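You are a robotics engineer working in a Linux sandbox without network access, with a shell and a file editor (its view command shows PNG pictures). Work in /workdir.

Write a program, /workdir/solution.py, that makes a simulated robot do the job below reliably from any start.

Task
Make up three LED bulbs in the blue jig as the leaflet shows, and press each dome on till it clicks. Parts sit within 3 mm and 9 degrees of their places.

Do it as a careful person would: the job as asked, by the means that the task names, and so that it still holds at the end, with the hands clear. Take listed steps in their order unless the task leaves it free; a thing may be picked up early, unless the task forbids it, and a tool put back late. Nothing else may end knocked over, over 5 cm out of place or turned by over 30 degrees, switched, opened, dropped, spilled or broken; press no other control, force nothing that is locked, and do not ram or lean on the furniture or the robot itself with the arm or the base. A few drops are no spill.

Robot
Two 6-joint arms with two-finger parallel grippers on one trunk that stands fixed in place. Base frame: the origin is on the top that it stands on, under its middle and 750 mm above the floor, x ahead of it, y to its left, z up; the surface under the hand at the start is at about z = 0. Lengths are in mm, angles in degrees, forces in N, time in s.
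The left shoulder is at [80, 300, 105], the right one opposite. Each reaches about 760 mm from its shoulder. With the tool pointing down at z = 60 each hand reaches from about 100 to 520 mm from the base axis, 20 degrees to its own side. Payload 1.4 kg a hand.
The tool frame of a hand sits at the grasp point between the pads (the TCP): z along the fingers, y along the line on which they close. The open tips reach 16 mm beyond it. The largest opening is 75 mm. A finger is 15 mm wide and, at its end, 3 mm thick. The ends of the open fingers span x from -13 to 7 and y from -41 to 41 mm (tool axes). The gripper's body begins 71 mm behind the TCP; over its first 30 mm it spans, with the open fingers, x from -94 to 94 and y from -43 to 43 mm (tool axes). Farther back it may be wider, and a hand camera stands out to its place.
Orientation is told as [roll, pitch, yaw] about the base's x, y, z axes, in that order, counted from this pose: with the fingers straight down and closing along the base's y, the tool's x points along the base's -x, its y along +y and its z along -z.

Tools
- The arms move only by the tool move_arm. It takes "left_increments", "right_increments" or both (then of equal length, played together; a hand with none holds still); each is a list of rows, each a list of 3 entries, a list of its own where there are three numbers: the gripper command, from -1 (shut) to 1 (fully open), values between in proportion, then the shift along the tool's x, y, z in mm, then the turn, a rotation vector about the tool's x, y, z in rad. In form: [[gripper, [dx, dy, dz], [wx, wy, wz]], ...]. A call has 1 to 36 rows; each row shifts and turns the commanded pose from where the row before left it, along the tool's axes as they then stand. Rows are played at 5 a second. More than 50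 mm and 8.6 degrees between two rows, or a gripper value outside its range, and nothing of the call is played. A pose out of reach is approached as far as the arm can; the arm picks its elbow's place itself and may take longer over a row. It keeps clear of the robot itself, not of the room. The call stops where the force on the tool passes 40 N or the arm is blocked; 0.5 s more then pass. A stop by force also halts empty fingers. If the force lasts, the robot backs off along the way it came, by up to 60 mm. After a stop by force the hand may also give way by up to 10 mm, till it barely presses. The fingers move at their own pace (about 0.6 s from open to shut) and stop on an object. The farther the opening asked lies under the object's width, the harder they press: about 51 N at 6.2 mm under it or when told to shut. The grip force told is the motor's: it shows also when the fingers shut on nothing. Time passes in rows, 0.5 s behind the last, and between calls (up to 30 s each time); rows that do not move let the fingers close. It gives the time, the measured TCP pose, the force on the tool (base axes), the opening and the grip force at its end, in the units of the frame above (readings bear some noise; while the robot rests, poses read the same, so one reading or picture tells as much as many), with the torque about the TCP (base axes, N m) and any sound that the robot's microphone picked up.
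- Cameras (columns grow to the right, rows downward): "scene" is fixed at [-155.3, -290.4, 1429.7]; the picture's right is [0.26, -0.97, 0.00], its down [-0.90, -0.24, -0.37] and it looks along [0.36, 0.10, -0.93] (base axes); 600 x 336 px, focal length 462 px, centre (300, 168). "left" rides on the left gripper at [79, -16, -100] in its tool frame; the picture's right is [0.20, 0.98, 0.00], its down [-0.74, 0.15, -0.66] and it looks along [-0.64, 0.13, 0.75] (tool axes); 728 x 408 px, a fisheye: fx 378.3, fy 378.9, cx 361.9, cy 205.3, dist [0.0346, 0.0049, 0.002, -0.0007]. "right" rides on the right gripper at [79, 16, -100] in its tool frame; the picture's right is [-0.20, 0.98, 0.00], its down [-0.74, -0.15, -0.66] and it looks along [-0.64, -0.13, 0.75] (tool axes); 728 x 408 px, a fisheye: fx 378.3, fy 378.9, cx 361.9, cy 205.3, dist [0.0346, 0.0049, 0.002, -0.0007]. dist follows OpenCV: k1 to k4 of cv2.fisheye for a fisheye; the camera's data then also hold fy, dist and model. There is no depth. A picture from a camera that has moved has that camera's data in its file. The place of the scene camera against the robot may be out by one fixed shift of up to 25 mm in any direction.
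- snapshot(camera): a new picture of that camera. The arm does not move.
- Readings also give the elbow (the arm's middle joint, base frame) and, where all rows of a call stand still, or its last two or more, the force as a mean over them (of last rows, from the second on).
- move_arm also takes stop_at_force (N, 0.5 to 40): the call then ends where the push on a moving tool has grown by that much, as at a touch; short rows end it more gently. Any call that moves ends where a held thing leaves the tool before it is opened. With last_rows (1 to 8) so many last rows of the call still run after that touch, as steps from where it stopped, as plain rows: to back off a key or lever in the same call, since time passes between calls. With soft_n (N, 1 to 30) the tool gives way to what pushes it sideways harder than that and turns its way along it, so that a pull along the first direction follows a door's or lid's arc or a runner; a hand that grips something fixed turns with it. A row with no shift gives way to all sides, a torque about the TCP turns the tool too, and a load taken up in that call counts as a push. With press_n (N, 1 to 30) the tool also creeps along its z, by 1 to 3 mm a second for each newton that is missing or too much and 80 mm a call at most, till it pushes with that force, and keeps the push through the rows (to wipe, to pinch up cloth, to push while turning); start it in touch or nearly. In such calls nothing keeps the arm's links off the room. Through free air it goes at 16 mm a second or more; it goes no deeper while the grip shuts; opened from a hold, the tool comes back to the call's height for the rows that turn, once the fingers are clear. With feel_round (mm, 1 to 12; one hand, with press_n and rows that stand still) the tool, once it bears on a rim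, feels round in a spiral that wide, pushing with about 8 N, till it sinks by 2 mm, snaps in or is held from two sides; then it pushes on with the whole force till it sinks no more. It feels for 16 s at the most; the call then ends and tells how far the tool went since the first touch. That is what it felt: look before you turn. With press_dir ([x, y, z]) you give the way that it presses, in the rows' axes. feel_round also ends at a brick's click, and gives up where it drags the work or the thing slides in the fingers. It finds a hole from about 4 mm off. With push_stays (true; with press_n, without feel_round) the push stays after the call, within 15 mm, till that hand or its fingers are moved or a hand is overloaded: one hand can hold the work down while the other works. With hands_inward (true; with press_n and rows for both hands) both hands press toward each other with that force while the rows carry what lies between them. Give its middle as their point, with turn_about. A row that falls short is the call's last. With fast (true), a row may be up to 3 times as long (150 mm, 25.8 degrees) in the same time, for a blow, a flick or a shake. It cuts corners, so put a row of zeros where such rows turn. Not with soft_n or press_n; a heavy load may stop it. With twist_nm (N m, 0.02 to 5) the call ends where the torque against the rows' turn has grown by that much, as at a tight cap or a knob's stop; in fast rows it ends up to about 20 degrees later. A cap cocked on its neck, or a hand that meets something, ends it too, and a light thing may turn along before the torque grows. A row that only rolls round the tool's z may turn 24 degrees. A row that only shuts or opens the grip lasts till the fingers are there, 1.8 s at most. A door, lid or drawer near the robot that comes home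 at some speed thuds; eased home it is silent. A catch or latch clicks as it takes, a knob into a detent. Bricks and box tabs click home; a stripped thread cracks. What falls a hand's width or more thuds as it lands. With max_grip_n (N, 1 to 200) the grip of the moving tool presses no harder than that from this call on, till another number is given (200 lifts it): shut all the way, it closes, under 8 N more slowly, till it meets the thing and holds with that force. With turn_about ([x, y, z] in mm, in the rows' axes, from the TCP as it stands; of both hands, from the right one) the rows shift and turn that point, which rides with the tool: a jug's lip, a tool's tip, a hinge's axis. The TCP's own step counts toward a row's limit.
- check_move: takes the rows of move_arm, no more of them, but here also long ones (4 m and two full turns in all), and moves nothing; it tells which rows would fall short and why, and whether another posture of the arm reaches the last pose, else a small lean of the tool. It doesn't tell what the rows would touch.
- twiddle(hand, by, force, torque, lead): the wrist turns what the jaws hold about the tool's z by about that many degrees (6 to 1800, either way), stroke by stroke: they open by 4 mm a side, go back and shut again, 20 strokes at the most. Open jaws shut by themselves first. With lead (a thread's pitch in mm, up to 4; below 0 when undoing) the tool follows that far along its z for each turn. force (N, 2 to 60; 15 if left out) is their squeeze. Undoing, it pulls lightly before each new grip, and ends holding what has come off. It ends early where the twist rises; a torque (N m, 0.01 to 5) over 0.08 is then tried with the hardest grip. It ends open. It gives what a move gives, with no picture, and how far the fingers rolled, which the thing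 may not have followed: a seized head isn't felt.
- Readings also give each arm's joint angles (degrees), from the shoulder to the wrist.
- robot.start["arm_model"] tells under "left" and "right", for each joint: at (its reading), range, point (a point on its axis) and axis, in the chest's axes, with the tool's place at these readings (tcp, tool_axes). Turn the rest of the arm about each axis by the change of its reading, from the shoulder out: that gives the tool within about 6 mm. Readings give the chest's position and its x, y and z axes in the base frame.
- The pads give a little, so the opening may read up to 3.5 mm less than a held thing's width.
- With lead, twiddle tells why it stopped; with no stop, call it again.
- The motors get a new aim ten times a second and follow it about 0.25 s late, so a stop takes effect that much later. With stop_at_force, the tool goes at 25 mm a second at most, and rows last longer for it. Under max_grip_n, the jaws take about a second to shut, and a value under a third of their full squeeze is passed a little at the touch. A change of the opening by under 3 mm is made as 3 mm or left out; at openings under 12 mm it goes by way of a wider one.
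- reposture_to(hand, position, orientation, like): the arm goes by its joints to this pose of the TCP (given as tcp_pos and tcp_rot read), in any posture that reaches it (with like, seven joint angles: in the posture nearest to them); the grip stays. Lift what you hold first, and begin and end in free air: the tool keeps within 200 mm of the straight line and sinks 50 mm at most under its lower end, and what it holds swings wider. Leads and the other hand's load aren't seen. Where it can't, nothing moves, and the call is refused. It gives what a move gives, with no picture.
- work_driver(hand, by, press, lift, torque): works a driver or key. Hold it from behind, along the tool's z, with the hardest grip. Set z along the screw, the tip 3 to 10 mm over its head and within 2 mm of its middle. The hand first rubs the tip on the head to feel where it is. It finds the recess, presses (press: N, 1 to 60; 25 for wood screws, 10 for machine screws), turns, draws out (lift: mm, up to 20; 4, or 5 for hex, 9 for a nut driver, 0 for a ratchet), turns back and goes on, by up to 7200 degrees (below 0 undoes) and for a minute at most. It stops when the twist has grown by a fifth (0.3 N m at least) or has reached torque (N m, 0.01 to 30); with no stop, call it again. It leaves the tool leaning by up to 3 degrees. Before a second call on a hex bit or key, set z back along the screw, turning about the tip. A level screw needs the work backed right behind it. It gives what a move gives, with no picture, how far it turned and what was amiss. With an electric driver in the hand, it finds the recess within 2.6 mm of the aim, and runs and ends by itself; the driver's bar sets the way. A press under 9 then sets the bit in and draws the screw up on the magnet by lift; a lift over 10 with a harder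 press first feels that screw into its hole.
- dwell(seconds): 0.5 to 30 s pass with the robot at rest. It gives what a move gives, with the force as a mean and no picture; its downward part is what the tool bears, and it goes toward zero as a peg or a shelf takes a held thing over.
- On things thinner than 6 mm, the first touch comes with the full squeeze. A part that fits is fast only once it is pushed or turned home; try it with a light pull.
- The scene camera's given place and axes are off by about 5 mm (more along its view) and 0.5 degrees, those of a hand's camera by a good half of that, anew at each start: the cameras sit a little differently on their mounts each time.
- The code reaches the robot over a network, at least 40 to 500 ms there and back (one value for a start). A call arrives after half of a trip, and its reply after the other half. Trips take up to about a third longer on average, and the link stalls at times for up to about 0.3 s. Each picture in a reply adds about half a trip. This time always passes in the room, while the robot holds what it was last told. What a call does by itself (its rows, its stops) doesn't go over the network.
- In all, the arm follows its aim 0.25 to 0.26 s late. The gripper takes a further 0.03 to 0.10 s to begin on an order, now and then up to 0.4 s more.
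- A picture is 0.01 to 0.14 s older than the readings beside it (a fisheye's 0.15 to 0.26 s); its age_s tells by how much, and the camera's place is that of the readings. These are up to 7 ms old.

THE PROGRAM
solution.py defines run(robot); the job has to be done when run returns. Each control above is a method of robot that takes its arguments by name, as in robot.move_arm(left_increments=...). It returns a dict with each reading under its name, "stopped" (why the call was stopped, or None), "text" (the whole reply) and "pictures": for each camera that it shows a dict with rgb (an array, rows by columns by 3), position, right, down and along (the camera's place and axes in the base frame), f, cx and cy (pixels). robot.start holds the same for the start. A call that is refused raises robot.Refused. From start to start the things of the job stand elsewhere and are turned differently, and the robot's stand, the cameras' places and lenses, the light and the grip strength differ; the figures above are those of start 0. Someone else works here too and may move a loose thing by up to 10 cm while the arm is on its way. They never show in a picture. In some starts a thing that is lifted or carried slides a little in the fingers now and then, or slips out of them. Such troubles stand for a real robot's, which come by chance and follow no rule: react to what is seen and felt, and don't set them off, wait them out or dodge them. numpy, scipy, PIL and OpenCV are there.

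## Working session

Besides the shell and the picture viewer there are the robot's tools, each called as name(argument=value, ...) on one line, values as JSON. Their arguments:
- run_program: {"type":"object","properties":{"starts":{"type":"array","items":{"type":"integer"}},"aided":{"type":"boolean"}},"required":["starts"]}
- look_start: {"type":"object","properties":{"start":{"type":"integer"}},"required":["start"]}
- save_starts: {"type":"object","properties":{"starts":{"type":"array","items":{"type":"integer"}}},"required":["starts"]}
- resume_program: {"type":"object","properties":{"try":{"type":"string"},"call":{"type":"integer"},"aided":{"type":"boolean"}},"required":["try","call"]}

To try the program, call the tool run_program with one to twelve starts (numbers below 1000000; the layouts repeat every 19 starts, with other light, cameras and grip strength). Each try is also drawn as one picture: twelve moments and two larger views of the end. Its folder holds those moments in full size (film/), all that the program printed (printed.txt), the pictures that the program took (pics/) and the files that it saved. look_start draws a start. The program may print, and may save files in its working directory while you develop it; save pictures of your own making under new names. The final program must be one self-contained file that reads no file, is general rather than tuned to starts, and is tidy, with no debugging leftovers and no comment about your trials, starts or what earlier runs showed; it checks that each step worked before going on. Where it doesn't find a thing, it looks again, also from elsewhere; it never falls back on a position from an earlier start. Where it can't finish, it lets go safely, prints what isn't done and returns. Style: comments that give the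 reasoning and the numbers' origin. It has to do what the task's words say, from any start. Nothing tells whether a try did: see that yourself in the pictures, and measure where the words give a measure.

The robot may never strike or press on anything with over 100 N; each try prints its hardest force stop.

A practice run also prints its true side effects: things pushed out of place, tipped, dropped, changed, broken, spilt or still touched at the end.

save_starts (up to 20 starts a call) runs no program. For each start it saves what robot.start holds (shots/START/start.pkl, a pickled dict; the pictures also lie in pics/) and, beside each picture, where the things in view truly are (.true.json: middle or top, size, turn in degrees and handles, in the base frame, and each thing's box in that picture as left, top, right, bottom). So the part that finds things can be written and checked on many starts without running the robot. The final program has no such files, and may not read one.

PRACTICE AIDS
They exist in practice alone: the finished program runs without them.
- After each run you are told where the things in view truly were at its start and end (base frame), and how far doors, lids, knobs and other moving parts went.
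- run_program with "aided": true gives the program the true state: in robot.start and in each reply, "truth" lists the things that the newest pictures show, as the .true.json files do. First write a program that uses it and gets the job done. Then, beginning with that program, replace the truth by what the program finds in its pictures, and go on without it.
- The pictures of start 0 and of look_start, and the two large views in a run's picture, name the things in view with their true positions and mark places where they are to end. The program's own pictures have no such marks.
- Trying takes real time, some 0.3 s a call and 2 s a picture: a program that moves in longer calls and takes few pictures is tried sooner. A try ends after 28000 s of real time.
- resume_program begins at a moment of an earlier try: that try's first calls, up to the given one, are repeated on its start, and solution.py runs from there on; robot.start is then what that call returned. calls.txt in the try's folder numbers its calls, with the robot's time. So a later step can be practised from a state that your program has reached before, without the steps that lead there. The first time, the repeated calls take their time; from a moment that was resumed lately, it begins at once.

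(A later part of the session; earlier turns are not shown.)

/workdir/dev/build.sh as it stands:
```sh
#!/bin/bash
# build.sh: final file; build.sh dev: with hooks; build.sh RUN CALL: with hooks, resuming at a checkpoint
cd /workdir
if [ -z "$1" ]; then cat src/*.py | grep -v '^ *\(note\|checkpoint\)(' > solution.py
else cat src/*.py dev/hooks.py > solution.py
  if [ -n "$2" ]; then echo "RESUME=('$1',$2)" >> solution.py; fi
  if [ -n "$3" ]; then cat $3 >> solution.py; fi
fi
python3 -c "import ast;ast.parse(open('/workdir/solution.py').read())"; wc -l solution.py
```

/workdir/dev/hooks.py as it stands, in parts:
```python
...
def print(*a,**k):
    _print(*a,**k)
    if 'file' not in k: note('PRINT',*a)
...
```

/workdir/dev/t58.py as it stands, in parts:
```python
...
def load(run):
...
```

run_program(starts=[116,117,118,119,120,121,122])

```text
start 116: the program ran to its end; ended at 847 s after 373 calls; force stops 0; side effects: none; picture: runs/052_start116/film.png
truly, at the start (base frame, mm): bulb housing middle [418.0, 254.0, 45.0], turned 48.0 degrees; green driver board middle [417.0, -48.0, 26.0], turned 34.0 degrees; yellow-dotted lamp plate middle [304.0, -300.0, 26.0], turned -90.0 degrees; bulb housing middle [221.0, 131.0, 45.0], turned -58.0 degrees; green driver board middle [384.0, 163.0, 26.0], turned 160.0 degrees; yellow-dotted lamp plate middle [304.0, -375.0, 26.0], turned -90.0 degrees; bulb housing middle [276.0, 310.0, 45.0], turned 51.0 degrees; green driver board middle [422.0, 375.0, 9.0], turned 33.0 degrees; yellow-dotted lamp plate middle [304.0, -450.0, 26.0], turned -90.0 degrees; opal dome middle [466.0, -142.0, 35.0], turned -99.0 degrees; opal dome middle [376.0, -335.0, 35.0], turned 103.0 degrees; opal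 dome middle [492.0, -374.0, 35.0], turned -129.0 degrees; bulb job board middle [359.0, -90.0, 19.0], turned -90.0 degrees; blue bulb jig middle [314.0, -90.0, 35.0], turned -90.0 degrees; bulb leaflet middle [621.0, -90.0, 133.0], turned -90.0 degrees
truly, at the end (base frame, mm): bulb housing middle [314.0, -90.0, 73.0], turned -88.0 degrees; bulb housing middle [314.0, -185.0, 73.0], turned -91.0 degrees; yellow-dotted lamp plate middle [315.0, 5.0, 99.0], turned -27.0 degrees; bulb housing middle [314.0, 5.0, 73.0], turned 92.0 degrees; green driver board middle [314.0, -185.0, 94.0], turned 79.0 degrees; yellow-dotted lamp plate middle [315.0, -90.0, 99.0], turned -22.0 degrees; opal dome middle [314.0, -185.0, 123.0], turned -132.0 degrees; opal dome middle [314.0, -90.0, 123.0], turned 161.0 degrees; opal dome middle [314.0, 5.0, 123.0], turned -86.0 degrees; blue bulb jig middle [314.0, -90.0, 35.0], turned -90.0 degrees; bulb job board middle [359.0, -90.0, 19.0], turned -90.0 degrees; bulb leaflet middle [621.0, -90.0, 133.0], turned -90.0 degrees

start 117: the program ran to its end; ended at 1047 s after 420 calls; force stops 0; side effects: none; picture: runs/052_start117/film.png
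truly, at the start (base frame, mm): bulb housing middle [158.0, 211.0, 45.0], turned -121.0 degrees; green driver board middle [419.0, -99.0, 26.0], turned 95.0 degrees; yellow-dotted lamp plate middle [254.0, -350.0, 26.0], turned -90.0 degrees; bulb housing middle [174.0, -125.0, 45.0], turned -150.0 degrees; green driver board middle [337.0, 275.0, 26.0], turned -155.0 degrees; yellow-dotted lamp plate middle [254.0, -425.0, 26.0], turned -90.0 degrees; bulb housing middle [198.0, 71.0, 45.0], turned 26.0 degrees; green driver board middle [430.0, 257.0, 26.0], turned -61.0 degrees; yellow-dotted lamp plate middle [254.0, -500.0, 26.0], turned -90.0 degrees; opal dome middle [399.0, -280.0, 35.0], turned 132.0 degrees; opal dome middle [159.0, -385.0, 35.0], turned 65.0 degrees; opal dome middle [175.0, -262.0, 35.0], turned -10.0 degrees; bulb job board middle [309.0, -140.0, 19.0], turned -90.0 degrees; blue bulb jig middle [264.0, -140.0, 35.0], turned -90.0 degrees; bulb leaflet middle [577.0, -145.0, 133.0], turned -91.0 degrees
truly, at the end (base frame, mm): bulb housing middle [264.0, -235.0, 73.0], turned 93.0 degrees; bulb housing middle [264.0, -45.0, 73.0], turned -87.0 degrees; bulb housing middle [264.0, -140.0, 73.0], turned -91.0 degrees; opal dome middle [264.0, -235.0, 123.0], turned 117.0 degrees; opal dome middle [264.0, -140.0, 123.0], turned 52.0 degrees; opal dome middle [264.0, -45.0, 123.0], turned -172.0 degrees; blue bulb jig middle [264.0, -140.0, 35.0], turned -90.0 degrees; bulb job board middle [309.0, -140.0, 19.0], turned -90.0 degrees; bulb leaflet middle [577.0, -145.0, 133.0], turned -91.0 degrees
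Setback: no free way
Setback: no free way
Setback: left hand out of reach, approached as far as the arm can
Setback: no dome within reach

start 118: the program ran to its end; ended at 745 s after 362 calls; force stops 0; side effects: none; picture: runs/052_start118/film.png
truly, at the start (base frame, mm): bulb housing middle [211.0, 81.0, 45.0], turned 84.0 degrees; green driver board middle [401.0, -36.0, 26.0], turned 97.0 degrees; yellow-dotted lamp plate middle [304.0, -400.0, 26.0], turned -90.0 degrees; bulb housing middle [478.0, 124.0, 45.0], turned -172.0 degrees; green driver board middle [429.0, 51.0, 26.0], turned 167.0 degrees; yellow-dotted lamp plate middle [304.0, -475.0, 26.0], turned -90.0 degrees; bulb housing middle [330.0, 246.0, 45.0], turned 91.0 degrees; green driver board middle [481.0, 194.0, 26.0], turned 175.0 degrees; yellow-dotted lamp plate middle [304.0, -550.0, 26.0], turned -90.0 degrees; opal dome middle [425.0, -330.0, 35.0], turned 152.0 degrees; opal dome middle [447.0, -463.0, 35.0], turned 104.0 degrees; opal dome middle [444.0, -582.0, 35.0], turned -72.0 degrees; blue bulb jig middle [314.0, -190.0, 35.0], turned -90.0 degrees; bulb job board middle [359.0, -190.0, 19.0], turned -90.0 degrees; new armature middle [219.0, -910.0, 78.0], turned -90.0 degrees; wooden armature block middle [219.0, -910.0, 12.0], turned -90.0 degrees
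truly, at the end (base frame, mm): bulb housing middle [314.0, -285.0, 73.0], turned 88.0 degrees; green driver board middle [315.0, -286.0, 94.0], turned 96.0 degrees; yellow-dotted lamp plate middle [314.0, -95.0, 99.0], turned -36.0 degrees; bulb housing middle [314.0, -190.0, 73.0], turned 91.0 degrees; green driver board middle [314.0, -190.0, 94.0], turned 152.0 degrees; yellow-dotted lamp plate middle [314.0, -190.0, 99.0], turned -47.0 degrees; bulb housing middle [314.0, -95.0, 73.0], turned 87.0 degrees; green driver board middle [314.0, -95.0, 94.0], turned 131.0 degrees; yellow-dotted lamp plate middle [314.0, -286.0, 99.0], turned -39.0 degrees; opal dome middle [314.0, -95.0, 123.0], turned 153.0 degrees; opal dome middle [314.0, -190.0, 123.0], turned 149.0 degrees; opal dome middle [314.0, -285.0, 123.0], turned -26.0 degrees; blue bulb jig middle [314.0, -190.0, 35.0], turned -90.0 degrees; bulb job board middle [359.0, -190.0, 19.0], turned -90.0 degrees; bulb leaflet middle [629.0, -186.0, 133.0], turned -91.0 degrees

start 119: the program ran to its end; ended at 832 s after 392 calls; force stops 0; side effects: none; picture: runs/052_start119/film.png
truly, at the start (base frame, mm): bulb housing middle [229.0, 103.0, 45.0], turned 122.0 degrees; green driver board middle [432.0, -8.0, 26.0], turned 177.0 degrees; yellow-dotted lamp plate middle [304.0, -300.0, 26.0], turned -90.0 degrees; bulb housing middle [398.0, 394.0, 20.0], turned 23.0 degrees; green driver board middle [495.0, 142.0, 26.0], turned -178.0 degrees; yellow-dotted lamp plate middle [304.0, -375.0, 26.0], turned -90.0 degrees; bulb housing middle [261.0, 334.0, 45.0], turned 179.0 degrees; green driver board middle [339.0, 273.0, 26.0], turned 139.0 degrees; yellow-dotted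 lamp plate middle [304.0, -450.0, 26.0], turned -90.0 degrees; opal dome middle [437.0, -206.0, 35.0], turned -43.0 degrees; opal dome middle [288.0, -546.0, 30.0], turned -177.0 degrees; opal dome middle [430.0, -380.0, 35.0], turned -29.0 degrees; bulb job board middle [359.0, -90.0, 19.0], turned -90.0 degrees; blue bulb jig middle [314.0, -90.0, 35.0], turned -90.0 degrees; bulb leaflet middle [625.0, -43.0, 133.0], turned -90.0 degrees
truly, at the end (base frame, mm): bulb housing middle [314.0, -185.0, 73.0], turned 87.0 degrees; green driver board middle [315.0, -184.0, 94.0], turned 132.0 degrees; yellow-dotted lamp plate middle [315.0, -185.0, 99.0], turned -59.0 degrees; bulb housing middle [314.0, -90.0, 73.0], turned -87.0 degrees; green driver board middle [314.0, -90.0, 94.0], turned 139.0 degrees; yellow-dotted lamp plate middle [314.0, 6.0, 99.0], turned -25.0 degrees; bulb housing middle [314.0, 5.0, 73.0], turned 89.0 degrees; green driver board middle [315.0, 5.0, 94.0], turned 93.0 degrees; yellow-dotted lamp plate middle [314.0, -90.0, 99.0], turned -25.0 degrees; opal dome middle [314.0, -185.0, 123.0], turned -57.0 degrees; opal dome middle [314.0, 5.0, 123.0], turned -72.0 degrees; opal dome middle [314.0, -90.0, 123.0], turned 33.0 degrees; blue bulb jig middle [314.0, -90.0, 35.0], turned -90.0 degrees; bulb job board middle [359.0, -90.0, 19.0], turned -90.0 degrees

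start 120: the program ran to its end; ended at 776 s after 366 calls; force stops 0; side effects: none; picture: runs/052_start120/film.png
truly, at the start (base frame, mm): bulb housing middle [234.0, 38.0, 45.0], turned 91.0 degrees; green driver board middle [465.0, -236.0, 26.0], turned -112.0 degrees; yellow-dotted lamp plate middle [304.0, -400.0, 26.0], turned -90.0 degrees; bulb housing middle [458.0, 221.0, 45.0], turned -110.0 degrees; green driver board middle [430.0, 79.0, 26.0], turned 86.0 degrees; yellow-dotted lamp plate middle [304.0, -475.0, 26.0], turned -90.0 degrees; bulb housing middle [306.0, 265.0, 33.0], turned 53.0 degrees; green driver board middle [458.0, 134.0, 26.0], turned -149.0 degrees; yellow-dotted lamp plate middle [304.0, -550.0, 26.0], turned -90.0 degrees; opal dome middle [420.0, -343.0, 35.0], turned -151.0 degrees; opal dome middle [325.0, -645.0, 30.0], turned 126.0 degrees; opal dome middle [218.0, -504.0, 35.0], turned 39.0 degrees; bulb job board middle [359.0, -190.0, 19.0], turned -90.0 degrees; blue bulb jig middle [314.0, -190.0, 35.0], turned -90.0 degrees; bulb leaflet middle [626.0, -201.0, 133.0], turned -91.0 degrees
truly, at the end (base frame, mm): bulb housing middle [314.0, -190.0, 73.0], turned 92.0 degrees; green driver board middle [315.0, -190.0, 94.0], turned -143.0 degrees; yellow-dotted lamp plate middle [315.0, -190.0, 99.0], turned -35.0 degrees; bulb housing middle [314.0, -285.0, 73.0], turned -92.0 degrees; green driver board middle [314.0, -285.0, 94.0], turned 42.0 degrees; yellow-dotted lamp plate middle [314.0, -95.0, 99.0], turned -22.0 degrees; bulb housing middle [314.0, -95.0, 73.0], turned 87.0 degrees; green driver board middle [314.0, -95.0, 94.0], turned 176.0 degrees; yellow-dotted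 lamp plate middle [314.0, -285.0, 99.0], turned -46.0 degrees; opal dome middle [314.0, -95.0, 123.0], turned -121.0 degrees; opal dome middle [314.0, -190.0, 123.0], turned -146.0 degrees; opal dome middle [314.0, -285.0, 123.0], turned 100.0 degrees; blue bulb jig middle [314.0, -190.0, 35.0], turned -90.0 degrees; bulb job board middle [359.0, -190.0, 19.0], turned -90.0 degrees; bulb leaflet middle [626.0, -201.0, 133.0], turned -91.0 degrees

start 121: the program ran to its end; ended at 813 s after 339 calls; force stops 0; side effects: none; picture: runs/052_start121/film.png
truly, at the start (base frame, mm): bulb housing middle [220.0, -47.0, 45.0], turned -158.0 degrees; green driver board middle [458.0, -21.0, 26.0], turned -16.0 degrees; yellow-dotted lamp plate middle [304.0, -400.0, 26.0], turned -90.0 degrees; bulb housing middle [216.0, 38.0, 45.0], turned 100.0 degrees; green driver board middle [440.0, 230.0, 26.0], turned 119.0 degrees; yellow-dotted lamp plate middle [304.0, -475.0, 26.0], turned -90.0 degrees; bulb housing middle [221.0, 183.0, 45.0], turned 55.0 degrees; green driver board middle [378.0, 170.0, 26.0], turned -99.0 degrees; yellow-dotted lamp plate middle [304.0, -550.0, 26.0], turned -90.0 degrees; opal dome middle [444.0, -276.0, 35.0], turned -133.0 degrees; opal dome middle [503.0, -545.0, 35.0], turned 113.0 degrees; opal dome middle [211.0, -531.0, 35.0], turned -29.0 degrees; blue bulb jig middle [314.0, -190.0, 35.0], turned -90.0 degrees; bulb job board middle [359.0, -190.0, 19.0], turned -90.0 degrees; new armature middle [219.0, -910.0, 78.0], turned -90.0 degrees; wooden armature block middle [219.0, -910.0, 12.0], turned -90.0 degrees
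truly, at the end (base frame, mm): bulb housing middle [314.0, -285.0, 73.0], turned 90.0 degrees; green driver board middle [314.0, -189.0, 94.0], turned -58.0 degrees; yellow-dotted lamp plate middle [314.0, -94.0, 99.0], turned -37.0 degrees; bulb housing middle [314.0, -190.0, 73.0], turned 89.0 degrees; green driver board middle [314.0, -94.0, 94.0], turned 76.0 degrees; yellow-dotted lamp plate middle [314.0, -190.0, 99.0], turned -55.0 degrees; bulb housing middle [314.0, -95.0, 73.0], turned 94.0 degrees; yellow-dotted lamp plate middle [315.0, -286.0, 99.0], turned -46.0 degrees; opal dome middle [314.0, -190.0, 123.0], turned -162.0 degrees; opal dome middle [314.0, -285.0, 123.0], turned 144.0 degrees; opal dome middle [314.0, -95.0, 123.0], turned 61.0 degrees; blue bulb jig middle [314.0, -190.0, 35.0], turned -90.0 degrees; bulb job board middle [359.0, -190.0, 19.0], turned -90.0 degrees; bulb leaflet middle [626.0, -142.0, 133.0], turned -89.0 degrees

start 122: the program ran to its end; ended at 882 s after 409 calls; force stops 0; side effects: none; picture: runs/052_start122/film.png
truly, at the start (base frame, mm): bulb housing middle [388.0, 155.0, 45.0], turned -169.0 degrees; green driver board middle [415.0, -19.0, 26.0], turned 165.0 degrees; yellow-dotted lamp plate middle [304.0, -400.0, 26.0], turned -90.0 degrees; bulb housing middle [474.0, 119.0, 45.0], turned -157.0 degrees; green driver board middle [423.0, 46.0, 26.0], turned -82.0 degrees; yellow-dotted lamp plate middle [304.0, -475.0, 26.0], turned -90.0 degrees; bulb housing middle [268.0, 77.0, 45.0], turned 132.0 degrees; green driver board middle [316.0, 264.0, 19.0], turned 138.0 degrees; yellow-dotted lamp plate middle [304.0, -550.0, 26.0], turned -90.0 degrees; opal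 dome middle [417.0, -202.0, 35.0], turned 1.0 degrees; opal dome middle [366.0, -650.0, 29.0], turned -95.0 degrees; opal dome middle [487.0, -602.0, 35.0], turned 57.0 degrees; blue bulb jig middle [314.0, -190.0, 35.0], turned -90.0 degrees; bulb job board middle [359.0, -190.0, 19.0], turned -90.0 degrees; new armature middle [219.0, -910.0, 78.0], turned -90.0 degrees; wooden armature block middle [219.0, -910.0, 12.0], turned -90.0 degrees
truly, at the end (base frame, mm): bulb housing middle [314.0, -95.0, 73.0], turned 93.0 degrees; green driver board middle [314.0, -94.0, 94.0], turned 161.0 degrees; bulb housing middle [314.0, -285.0, 73.0], turned 91.0 degrees; green driver board middle [315.0, -189.0, 94.0], turned -99.0 degrees; bulb housing middle [314.0, -190.0, 73.0], turned 88.0 degrees; green driver board middle [314.0, -285.0, 94.0], turned 0.0 degrees; opal dome middle [314.0, -95.0, 123.0], turned -60.0 degrees; opal dome middle [314.0, -285.0, 123.0], turned -15.0 degrees; opal dome middle [314.0, -190.0, 123.0], turned 101.0 degrees; blue bulb jig middle [314.0, -190.0, 35.0], turned -90.0 degrees; bulb job board middle [359.0, -190.0, 19.0], turned -90.0 degrees; bulb leaflet middle [630.0, -205.0, 133.0], turned -89.0 degrees
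Setback: the driver board is not where it was
```

```bash
cd /workdir; cat runs/052_start117/printed.txt; sed -n 1,6p runs/052_start117/calls.txt | cut -c1-250; wc -l runs/052_start117/calls.txt; grep -n -i "reach\|stopp" runs/052_start117/calls.txt | cut -c1-250 | head; ls runs/052_start117/pics | grep png | tr '\n' ' '
```

```text
Setback: no free way
Setback: no free way
Setback: left hand out of reach, approached as far as the arm can
Setback: no dome within reach
1 2.7 s move_arm
2 2.9 s snapshot
3 5.6 s move_arm
4 5.8 s snapshot
5 10.7 s move_arm
6 11.0 s snapshot
420 runs/052_start117/calls.txt
000_left.png 000_right.png 000_scene.png 002_right.png 005_right.png 008_right.png 010_right.png 013_right.png 015_right.png 018_right.png 021_right.png 024_right.png 026_right.png 029_right.png 031_right.png 034_right.png 036_right.png 040_left.png 043_left.png 045_left.png 048_left.png 051_left.png 054_left.png 056_left.png 059_left.png 061_left.png 064_left.png 066_left.png 072_right.png 077_right.png 090_right.png 100_right.png 105_right.png 113_right.png 123_right.png 128_right.png 136_right.png 147_right.png 152_left.png 160_left.png 172_left.png 177_left.png 184_left.png 196_left.png 201_right.png 209_right.png 221_right.png 225_right.png 234_right.png 244_right.png 248_right.png 256_right.png 266_right.png 270_right.png 278_right.png 287_right.png 292_right.png 299_right.png 316_right.png 320_right.png 328_right.png 345_right.png 349_right.png 358_right.png 364_right.png 368_left.png 370_left.png 375_right.png 384_right.png 390_right.png 393_left.png 396_left.png 406_left.png 416_left.png 418_left.png 424_right.png 432_right.png 438_right.png 441_right.png 444_left.png 448_left.png 456_left.png 472_left.png 
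```

View /workdir/runs/052_start117/film.png

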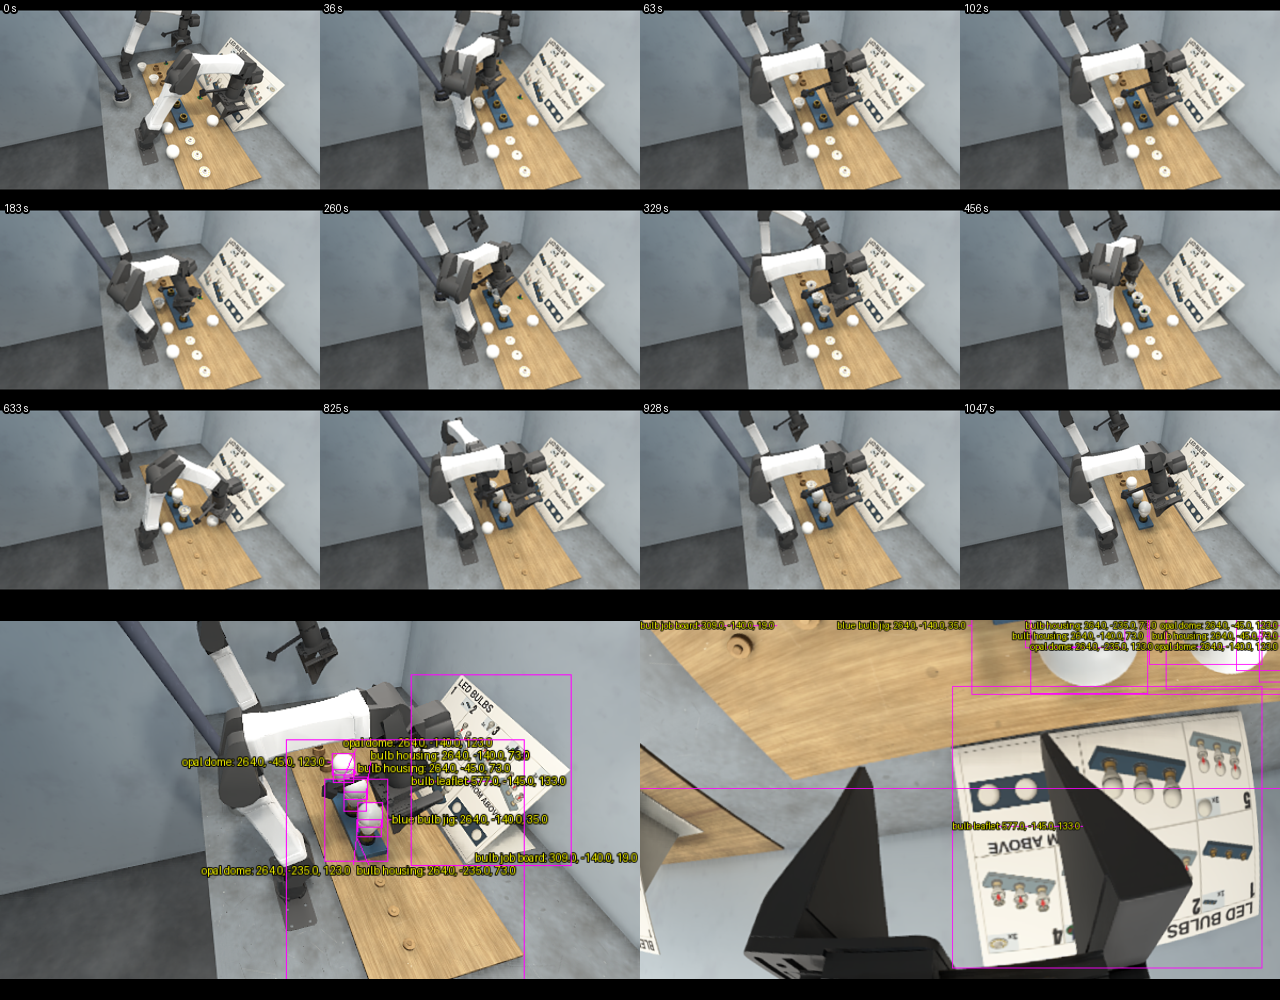

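```bash
cd /workdir; ls -d runs/*start{3,22,41,60,79,98} 2>/dev/null; grep -E "PLAN dome|vet|PRINT|take dome" runs/049_start60/log.txt | tail -22 | cut -c1-220; python3 - <<'E'
import json,glob
for f in sorted(glob.glob('/workdir/runs/052_start117/pics/*.json'))[-24:]:
    d=json.load(open(f)); print(f.split('/')[-1], [round(x) for x in d['position']], [round(x,2) for x in d['along']])
E
sed -n 325,420p runs/052_start117/calls.txt | awk '{printf "%s:%s:%s ", $1,$2,substr($4,1,2)}'
```

```text
runs/033_start41
runs/034_start41
runs/035_start41
runs/036_start41
runs/037_start60
runs/042_start79
runs/044_start79
runs/049_start60
[198 v47] vet right [ 244.9  -491.     31.77] [-45.25  -4.44 130.16  36.3   90.76  -1.28] every row is in reach
[199 v47] vet right [ 255.18 -237.52  103.14] [ 17.74 -21.7  126.54  57.65  90.34   1.34] every row is in reach
[218 v50] vet right [ 244.6  -418.9    33.17] [-31.68  -5.56 130.36  47.25  90.78  -2.58] every row is in reach
[219 v50] vet right [ 257.84 -145.09  104.9 ] [ 37.22  -1.82 110.12  64.15  90.3    5.93] every row is in reach
[238 v53] vet right [ 243.31 -346.75   32.6 ] [-15.06 -12.39 136.12  48.85  92.8   13.97] every row is in reach
[239 v53] vet right [259.65 -51.52 105.17] [50.53 12.71 94.08 65.5  89.82  4.29] every row is in reach
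[258 v56] vet right [ 153.29 -378.88   34.98] [-53.06  -8.49 137.2   63.43  85.83  20.09] every row is in reach
[259 v56] vet right [258.15 -50.02 116.95] [  63.71    6.78  101.07   72.28   98.47 -102.69] every row is in reach
[259 v56] PLAN dome right 13.1 lean -10 h 16.0 [ 160.7  -382.14   35.27] 1.22 -> [262.11 -41.11 100.  ] 0.0
[261 v57] take dome right -10 [ 160.7  -382.14   35.27] 1.22 [ 0.07 -0.4   0.03 -0.01 -0.    0.  ] 0.87
[285 v59] vet right [ 387.35 -281.21   28.57] [  1.64  10.11 115.39  38.94  79.83 -27.47] every row is in reach
[286 v59] vet right [ 255.65 -237.4   116.84] [ 17.73 -21.56 123.34  60.71  90.33   1.34] every row is in reach
[286 v59] PLAN dome right 2.02 lean 20 h 16.0 [ 399.54 -274.87   35.41] 0.69 -> [ 264.05 -231.19  100.  ] 0.0
[288 v60] take dome right 20 [ 399.54 -274.87   35.41] 0.69 [-0.23 -0.06  0.06  0.16 -0.12 -0.  ] 0.7
[311 v62] vet right [ 168.04 -264.51   33.35] [ 49.77 -10.69 142.32  64.5  101.19 -39.2 ] every row is in reach
[312 v62] vet right [ 380.29 -190.18   29.1 ] [ 34.38  27.95  97.91  63.66 107.78 -70.17] every row is in reach
[312 v62] PLAN dome right 28.53 lean -20 h 16.0 [ 175.22 -259.36   35.42] 1.82 -> [ 388.61 -184.86   12.  ] 0.0
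[314 v63] take dome right -20 [ 175.22 -259.36   35.42] 1.82 [-0.07  0.09  0.07  0.    0.   -0.  ] 0.87
[332 v67] vet right [ 379.71 -193.7    28.82] [ 15.89  14.14 110.09  44.47  74.82 -42.76] every row is in reach
[333 v67] vet right [ 257.09 -145.72  116.93] [ 38.15 -11.41 116.18  57.8   91.86   6.54] every row is in reach
[333 v67] PLAN dome right 2.98 lean 20 h 16.0 [ 389.51 -184.7    35.34] 1.5 -> [ 263.16 -136.14  100.  ] 0.0
[335 v68] take dome right 20 [ 389.51 -184.7    35.34] 1.5 [ 0.21  0.5  -0.28  0.01 -0.46 -0.  ] 0.74
320_right.json [289, -324, 146] [0.8, 0.33, -0.49]
328_right.json [158, -250, 216] [0.87, 0.13, -0.48]
345_right.json [150, -254, 234] [0.86, 0.12, -0.49]
349_right.json [163, -294, 200] [0.12, 0.4, -0.91]
358_right.json [161, -301, 175] [0.13, 0.39, -0.91]
364_right.json [162, -294, 201] [0.12, 0.38, -0.92]
368_left.json [161, -38, 192] [0.09, -0.95, -0.29]
370_left.json [163, -73, 168] [0.08, -0.95, -0.29]
375_right.json [181, -246, 208] [0.04, -0.26, -0.96]
384_right.json [177, -238, 183] [0.04, -0.26, -0.96]
390_right.json [181, -246, 206] [0.03, -0.26, -0.97]
393_left.json [160, -37, 192] [0.09, -0.95, -0.29]
396_left.json [161, -74, 168] [0.08, -0.95, -0.29]
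406_left.json [121, -116, 80] [0.33, -0.94, 0.11]
416_left.json [158, -74, 170] [0.09, -0.96, -0.27]
418_left.json [161, -43, 191] [0.09, -0.96, -0.28]
424_right.json [156, -286, 204] [0.16, 0.35, -0.92]
432_right.json [395, -54, 178] [-0.02, -0.37, -0.93]
438_right.json [396, -60, 203] [-0.04, -0.36, -0.93]
441_right.json [259, -150, 208] [0.77, 0.3, -0.57]
444_left.json [281, 72, 166] [0.56, -0.77, -0.3]
448_left.json [312, 22, 136] [0.55, -0.77, -0.31]
456_left.json [190, 57, 201] [0.55, -0.79, -0.29]
472_left.json [181, 65, 212] [0.55, -0.77, -0.31]
325:767.6:ch 326:767.9:ch 327:775.0:mo 328:775.2:sn 329:779.0:mo 330:781.1:mo 331:782.1:mo 332:783.9:mo 333:786.6:mo 334:791.9:mo 335:793.9:mo 336:794.1:sn 337:796.7:mo 338:799.4:mo 339:800.4:mo 340:801.7:mo 341:805.3:mo 342:805.5:sn 343:815.7:mo 344:820.3:mo 345:820.5:sn 346:825.5:mo 347:825.7:sn 348:843.5:mo 349:843.8:ch 350:844.0:ch 351:853.1:ch 352:853.3:ch 353:862.4:ch 354:862.6:ch 355:871.2:mo 356:871.5:sn 357:875.2:mo 358:877.5:mo 359:878.5:mo 360:879.5:mo 361:880.6:mo 362:884.1:mo 363:893.4:ch 364:893.6:ch 365:910.7:mo 366:910.9:sn 367:913.1:mo 368:913.3:sn 369:928.2:mo 370:928.4:ch 371:928.7:ch 372:936.8:mo 373:937.1:sn 374:940.9:mo 375:943.0:mo 376:944.0:mo 377:945.7:mo 378:948.5:mo 379:961.2:mo 380:963.0:mo 381:963.2:sn 382:965.9:mo 383:968.6:mo 384:969.6:mo 385:971.0:mo 386:974.5:mo 387:974.8:sn 388:980.5:mo 389:980.7:sn 390:984.0:mo 391:987.8:mo 392:988.0:sn 393:989.0:ch 394:989.2:ch 395:991.4:mo 396:991.6:sn 397:995.4:mo 398:997.8:mo 399:999.9:mo 400:1000.9:mo 401:1002.4:mo 402:1005.2:mo 403:1008.4:mo 404:1008.6:sn 405:1011.4:mo 406:1016.3:mo 407:1022.7:mo 408:1025.0:mo 409:1027.4:mo 410:1028.9:mo 411:1030.5:mo 412:1032.0:mo 413:1033.6:mo 414:1035.1:mo 415:1036.7:mo 416:1037.7:mo 417:1039.0:mo 418:1042.5:mo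 419:1042.8:sn 420:1046.9:mo 
```

```bash
cd /workdir; dev/build.sh dev
```

```text
1984 solution.py
```

run_program(starts=[117,123,124,125,126,127,128], aided=true)

```text
start 117: the program ran to its end; ended at 1085 s after 431 calls; force stops 0; side effects: none; picture: runs/053_start117/film.png
truly, at the start (base frame, mm): bulb housing middle [158.0, 211.0, 45.0], turned -121.0 degrees; green driver board middle [419.0, -99.0, 26.0], turned 95.0 degrees; yellow-dotted lamp plate middle [254.0, -350.0, 26.0], turned -90.0 degrees; bulb housing middle [174.0, -125.0, 45.0], turned -150.0 degrees; green driver board middle [337.0, 275.0, 26.0], turned -155.0 degrees; yellow-dotted lamp plate middle [254.0, -425.0, 26.0], turned -90.0 degrees; bulb housing middle [198.0, 71.0, 45.0], turned 26.0 degrees; green driver board middle [430.0, 257.0, 26.0], turned -61.0 degrees; yellow-dotted lamp plate middle [254.0, -500.0, 26.0], turned -90.0 degrees; opal dome middle [399.0, -280.0, 35.0], turned 132.0 degrees; opal dome middle [159.0, -385.0, 35.0], turned 65.0 degrees; opal dome middle [175.0, -262.0, 35.0], turned -10.0 degrees; bulb job board middle [309.0, -140.0, 19.0], turned -90.0 degrees; blue bulb jig middle [264.0, -140.0, 35.0], turned -90.0 degrees; bulb leaflet middle [577.0, -145.0, 133.0], turned -91.0 degrees
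truly, at the end (base frame, mm): bulb housing middle [264.0, -235.0, 73.0], turned 93.0 degrees; bulb housing middle [264.0, -45.0, 73.0], turned -87.0 degrees; yellow-dotted lamp plate middle [265.0, -44.0, 99.0], turned 2.0 degrees; bulb housing middle [264.0, -140.0, 73.0], turned -89.0 degrees; opal dome middle [264.0, -235.0, 123.0], turned 118.0 degrees; opal dome middle [264.0, -140.0, 123.0], turned 51.0 degrees; opal dome middle [264.0, -45.0, 123.0], turned 34.0 degrees; blue bulb jig middle [264.0, -140.0, 35.0], turned -90.0 degrees; bulb job board middle [309.0, -140.0, 19.0], turned -90.0 degrees; bulb leaflet middle [577.0, -145.0, 133.0], turned -91.0 degrees
Setback: no free way
Setback: no dome within reach
Setback: stopped in row 14 (right hand): the arm was blocked (hand on something outside); the commanded pose is now the measured one
Setback: stopped in row 14 (right hand): the arm was blocked (hand on something outside); the commanded pose is now the measured one
Setback: no free way

start 123: the program ran to its end; ended at 722 s after 350 calls; force stops 0; side effects: none; picture: runs/053_start123/film.png
truly, at the start (base frame, mm): bulb housing middle [345.0, 369.0, 45.0], turned 104.0 degrees; green driver board middle [423.0, 105.0, 26.0], turned -110.0 degrees; yellow-dotted lamp plate middle [304.0, -250.0, 26.0], turned -90.0 degrees; bulb housing middle [234.0, 139.0, 45.0], turned 0.0 degrees; green driver board middle [238.0, -36.0, 26.0], turned 163.0 degrees; yellow-dotted lamp plate middle [304.0, -325.0, 26.0], turned -90.0 degrees; bulb housing middle [466.0, 337.0, 45.0], turned 89.0 degrees; green driver board middle [505.0, 204.0, 26.0], turned -96.0 degrees; yellow-dotted lamp plate middle [304.0, -400.0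, 26.0], turned -90.0 degrees; opal dome middle [433.0, -171.0, 35.0], turned 33.0 degrees; opal dome middle [341.0, -493.0, 31.0], turned 50.0 degrees; opal dome middle [506.0, -326.0, 35.0], turned 81.0 degrees; bulb job board middle [359.0, -40.0, 19.0], turned -90.0 degrees; blue bulb jig middle [314.0, -40.0, 35.0], turned -90.0 degrees; bulb leaflet middle [621.0, -40.0, 133.0], turned -90.0 degrees
truly, at the end (base frame, mm): bulb housing middle [314.0, 55.0, 73.0], turned 94.0 degrees; yellow-dotted lamp plate middle [314.0, 56.0, 99.0], turned -65.0 degrees; bulb housing middle [314.0, -135.0, 73.0], turned -91.0 degrees; bulb housing middle [314.0, -40.0, 73.0], turned 89.0 degrees; opal dome middle [314.0, -40.0, 123.0], turned 48.0 degrees; opal dome middle [314.0, 55.0, 123.0], turned 158.0 degrees; opal dome middle [314.0, -135.0, 123.0], turned 109.0 degrees; blue bulb jig middle [314.0, -40.0, 35.0], turned -90.0 degrees; bulb job board middle [359.0, -40.0, 19.0], turned -90.0 degrees

start 124: the program ran to its end; ended at 911 s after 392 calls; force stops 0; side effects: none; picture: runs/053_start124/film.png
truly, at the start (base frame, mm): bulb housing middle [209.0, -15.0, 45.0], turned -55.0 degrees; green driver board middle [489.0, -25.0, 26.0], turned -31.0 degrees; yellow-dotted lamp plate middle [304.0, -300.0, 26.0], turned -90.0 degrees; bulb housing middle [253.0, 223.0, 45.0], turned 106.0 degrees; green driver board middle [336.0, 345.0, 26.0], turned -148.0 degrees; yellow-dotted lamp plate middle [304.0, -375.0, 26.0], turned -90.0 degrees; bulb housing middle [478.0, 217.0, 45.0], turned -133.0 degrees; green driver board middle [335.0, 177.0, 26.0], turned 10.0 degrees; yellow-dotted lamp plate middle [304.0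, -450.0, 26.0], turned -90.0 degrees; opal dome middle [410.0, -221.0, 35.0], turned 113.0 degrees; opal dome middle [221.0, -193.0, 35.0], turned -19.0 degrees; opal dome middle [365.0, -550.0, 29.0], turned 95.0 degrees; bulb job board middle [359.0, -90.0, 19.0], turned -90.0 degrees; blue bulb jig middle [314.0, -90.0, 35.0], turned -90.0 degrees; bulb leaflet middle [621.0, -90.0, 133.0], turned -90.0 degrees
truly, at the end (base frame, mm): bulb housing middle [314.0, -185.0, 73.0], turned -91.0 degrees; green driver board middle [314.0, -185.0, 94.0], turned -50.0 degrees; yellow-dotted lamp plate middle [314.0, -185.0, 99.0], turned -62.0 degrees; bulb housing middle [314.0, 5.0, 73.0], turned 93.0 degrees; green driver board middle [314.0, 5.0, 94.0], turned 162.0 degrees; yellow-dotted lamp plate middle [314.0, -90.0, 99.0], turned -35.0 degrees; bulb housing middle [314.0, -90.0, 73.0], turned -90.0 degrees; green driver board middle [314.0, -91.0, 94.0], turned -21.0 degrees; yellow-dotted lamp plate middle [314.0, 6.0, 99.0], turned -24.0 degrees; opal dome middle [314.0, 5.0, 123.0], turned 81.0 degrees; opal dome middle [314.0, -90.0, 123.0], turned 24.0 degrees; opal dome middle [314.0, -185.0, 123.0], turned 164.0 degrees; blue bulb jig middle [314.0, -90.0, 35.0], turned -90.0 degrees; bulb job board middle [359.0, -90.0, 19.0], turned -90.0 degrees; bulb leaflet middle [621.0, -90.0, 133.0], turned -90.0 degrees

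start 125: the program ran to its end; ended at 897 s after 358 calls; force stops 0; side effects: none; picture: runs/053_start125/film.png
truly, at the start (base frame, mm): bulb housing middle [213.0, -216.0, 45.0], turned 16.0 degrees; green driver board middle [449.0, 0.0, 26.0], turned 7.0 degrees; yellow-dotted lamp plate middle [304.0, -400.0, 26.0], turned -90.0 degrees; bulb housing middle [211.0, 46.0, 45.0], turned 93.0 degrees; green driver board middle [381.0, 56.0, 26.0], turned 40.0 degrees; yellow-dotted lamp plate middle [304.0, -475.0, 26.0], turned -90.0 degrees; bulb housing middle [330.0, 204.0, 45.0], turned -163.0 degrees; green driver board middle [472.0, 77.0, 26.0], turned -136.0 degrees; yellow-dotted lamp plate middle [304.0, -550.0, 26.0], turned -90.0 degrees; opal dome middle [460.0, -342.0, 35.0], turned 166.0 degrees; opal dome middle [216.0, -319.0, 35.0], turned -166.0 degrees; opal dome middle [497.0, -519.0, 35.0], turned -102.0 degrees; bulb job board middle [359.0, -190.0, 19.0], turned -90.0 degrees; blue bulb jig middle [314.0, -190.0, 35.0], turned -90.0 degrees; bulb leaflet middle [621.0, -190.0, 133.0], turned -90.0 degrees
truly, at the end (base frame, mm): bulb housing middle [314.0, -95.0, 73.0], turned 93.0 degrees; green driver board middle [314.0, -190.0, 94.0], turned 22.0 degrees; yellow-dotted lamp plate middle [315.0, -95.0, 99.0], turned -25.0 degrees; bulb housing middle [314.0, -190.0, 73.0], turned 89.0 degrees; green driver board middle [314.0, -286.0, 94.0], turned -5.0 degrees; yellow-dotted lamp plate middle [314.0, -190.0, 99.0], turned -34.0 degrees; bulb housing middle [314.0, -285.0, 73.0], turned 87.0 degrees; green driver board middle [314.0, -95.0, 94.0], turned -165.0 degrees; yellow-dotted lamp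 plate middle [314.0, -286.0, 99.0], turned -43.0 degrees; opal dome middle [314.0, -95.0, 123.0], turned -166.0 degrees; opal dome middle [314.0, -190.0, 123.0], turned -62.0 degrees; opal dome middle [314.0, -285.0, 123.0], turned -72.0 degrees; blue bulb jig middle [314.0, -190.0, 35.0], turned -90.0 degrees; bulb job board middle [359.0, -190.0, 19.0], turned -90.0 degrees; bulb leaflet middle [621.0, -190.0, 133.0], turned -90.0 degrees

start 126: the program ran to its end; ended at 866 s after 373 calls; force stops 0; side effects: none; picture: runs/053_start126/film.png
truly, at the start (base frame, mm): bulb housing middle [221.0, 170.0, 45.0], turned -162.0 degrees; green driver board middle [460.0, -93.0, 26.0], turned -80.0 degrees; yellow-dotted lamp plate middle [304.0, -400.0, 26.0], turned -90.0 degrees; bulb housing middle [205.0, -121.0, 45.0], turned 117.0 degrees; green driver board middle [395.0, 282.0, 9.0], turned -178.0 degrees; yellow-dotted lamp plate middle [304.0, -475.0, 26.0], turned -90.0 degrees; bulb housing middle [445.0, 110.0, 45.0], turned -150.0 degrees; green driver board middle [242.0, 45.0, 26.0], turned 68.0 degrees; yellow-dotted lamp plate middle [304.0, -550.0, 26.0], turned -90.0 degrees; opal dome middle [463.0, -242.0, 35.0], turned -149.0 degrees; opal dome middle [408.0, -423.0, 35.0], turned -168.0 degrees; opal dome middle [467.0, -536.0, 35.0], turned -133.0 degrees; bulb job board middle [359.0, -190.0, 19.0], turned -90.0 degrees; blue bulb jig middle [314.0, -190.0, 35.0], turned -90.0 degrees; bulb leaflet middle [621.0, -190.0, 133.0], turned -90.0 degrees
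truly, at the end (base frame, mm): bulb housing middle [314.0, -285.0, 73.0], turned 92.0 degrees; green driver board middle [314.0, -95.0, 94.0], turned -107.0 degrees; bulb housing middle [314.0, -190.0, 73.0], turned 90.0 degrees; green driver board middle [315.0, -285.0, 94.0], turned -25.0 degrees; yellow-dotted lamp plate middle [315.0, -190.0, 99.0], turned -36.0 degrees; bulb housing middle [314.0, -95.0, 73.0], turned -90.0 degrees; green driver board middle [315.0, -190.0, 94.0], turned 44.0 degrees; yellow-dotted lamp plate middle [315.0, -95.0, 99.0], turned 7.0 degrees; opal dome middle [314.0, -285.0, 123.0], turned 152.0 degrees; opal dome middle [314.0, -190.0, 123.0], turned -121.0 degrees; opal dome middle [314.0, -95.0, 123.0], turned -56.0 degrees; blue bulb jig middle [314.0, -190.0, 35.0], turned -90.0 degrees; bulb job board middle [359.0, -190.0, 19.0], turned -90.0 degrees; bulb leaflet middle [621.0, -190.0, 133.0], turned -90.0 degrees

start 127: the program ran to its end; ended at 852 s after 399 calls; force stops 0; side effects: none; picture: runs/053_start127/film.png
truly, at the start (base frame, mm): bulb housing middle [392.0, 87.0, 45.0], turned 99.0 degrees; green driver board middle [444.0, -162.0, 26.0], turned -61.0 degrees; yellow-dotted lamp plate middle [304.0, -400.0, 26.0], turned -90.0 degrees; bulb housing middle [478.0, 119.0, 45.0], turned 169.0 degrees; green driver board middle [177.0, 152.0, 9.0], turned 122.0 degrees; yellow-dotted lamp plate middle [304.0, -475.0, 26.0], turned -90.0 degrees; bulb housing middle [278.0, 133.0, 45.0], turned 75.0 degrees; green driver board middle [461.0, 203.0, 26.0], turned -145.0 degrees; yellow-dotted lamp plate middle [304.0, -550.0, 26.0], turned -90.0 degrees; opal dome middle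 [409.0, -251.0, 35.0], turned -52.0 degrees; opal dome middle [350.0, -627.0, 35.0], turned 175.0 degrees; opal dome middle [489.0, -531.0, 35.0], turned 111.0 degrees; bulb job board middle [359.0, -190.0, 19.0], turned -90.0 degrees; blue bulb jig middle [314.0, -190.0, 35.0], turned -90.0 degrees; bulb leaflet middle [628.0, -158.0, 133.0], turned -90.0 degrees
truly, at the end (base frame, mm): bulb housing middle [314.0, -190.0, 73.0], turned 89.0 degrees; green driver board middle [314.0, -285.0, 94.0], turned -118.0 degrees; bulb housing middle [314.0, -285.0, 73.0], turned 88.0 degrees; green driver board middle [314.0, -190.0, 94.0], turned -136.0 degrees; bulb housing middle [314.0, -95.0, 73.0], turned 94.0 degrees; yellow-dotted lamp plate middle [314.0, -285.0, 99.0], turned -43.0 degrees; opal dome middle [314.0, -95.0, 123.0], turned 53.0 degrees; opal dome middle [314.0, -285.0, 123.0], turned -140.0 degrees; opal dome middle [314.0, -190.0, 123.0], turned 156.0 degrees; blue bulb jig middle [314.0, -190.0, 35.0], turned -90.0 degrees; bulb job board middle [359.0, -190.0, 19.0], turned -90.0 degrees; bulb leaflet middle [628.0, -158.0, 133.0], turned -90.0 degrees

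start 128: the program ran to its end; ended at 687 s after 325 calls; force stops 0; side effects: none; picture: runs/053_start128/film.png
truly, at the start (base frame, mm): green driver board middle [411.0, -113.0, 26.0], turned -45.0 degrees; yellow-dotted lamp plate middle [304.0, -400.0, 26.0], turned -90.0 degrees; bulb housing middle [212.0, 187.0, 45.0], turned -178.0 degrees; green driver board middle [226.0, -153.0, 26.0], turned -108.0 degrees; yellow-dotted lamp plate middle [304.0, -475.0, 26.0], turned -90.0 degrees; bulb housing middle [293.0, 133.0, 45.0], turned -43.0 degrees; green driver board middle [434.0, 180.0, 26.0], turned 157.0 degrees; yellow-dotted lamp plate middle [304.0, -550.0, 26.0], turned -90.0 degrees; opal dome middle [433.0, -316.0, 35.0], turned -175.0 degrees; opal dome middle [208.0, -487.0, 35.0], turned -22.0 degrees; opal dome middle [450.0, -517.0, 35.0], turned -64.0 degrees; bulb job board middle [359.0, -190.0, 19.0], turned -90.0 degrees; blue bulb jig middle [314.0, -190.0, 35.0], turned -90.0 degrees; bulb leaflet middle [621.0, -190.0, 133.0], turned -90.0 degrees
truly, at the end (base frame, mm): bulb housing middle [314.0, -95.0, 73.0], turned 89.0 degrees; green driver board middle [314.0, -190.0, 94.0], turned 16.0 degrees; yellow-dotted lamp plate middle [314.0, -190.0, 99.0], turned -35.0 degrees; bulb housing middle [314.0, -285.0, 73.0], turned 91.0 degrees; green driver board middle [314.0, -285.0, 94.0], turned -121.0 degrees; yellow-dotted lamp plate middle [314.0, -96.0, 99.0], turned -19.0 degrees; bulb housing middle [314.0, -190.0, 73.0], turned -89.0 degrees; green driver board middle [314.0, -95.0, 94.0], turned 111.0 degrees; yellow-dotted lamp plate middle [314.0, -284.0, 99.0], turned -45.0 degrees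; opal dome middle [314.0, -190.0, 123.0], turned -173.0 degrees; opal dome middle [314.0, -95.0, 123.0], turned 83.0 degrees; opal dome middle [314.0, -285.0, 123.0], turned -32.0 degrees; blue bulb jig middle [314.0, -190.0, 35.0], turned -90.0 degrees; bulb job board middle [359.0, -190.0, 19.0], turned -90.0 degrees; bulb leaflet middle [621.0, -190.0, 133.0], turned -90.0 degrees
```

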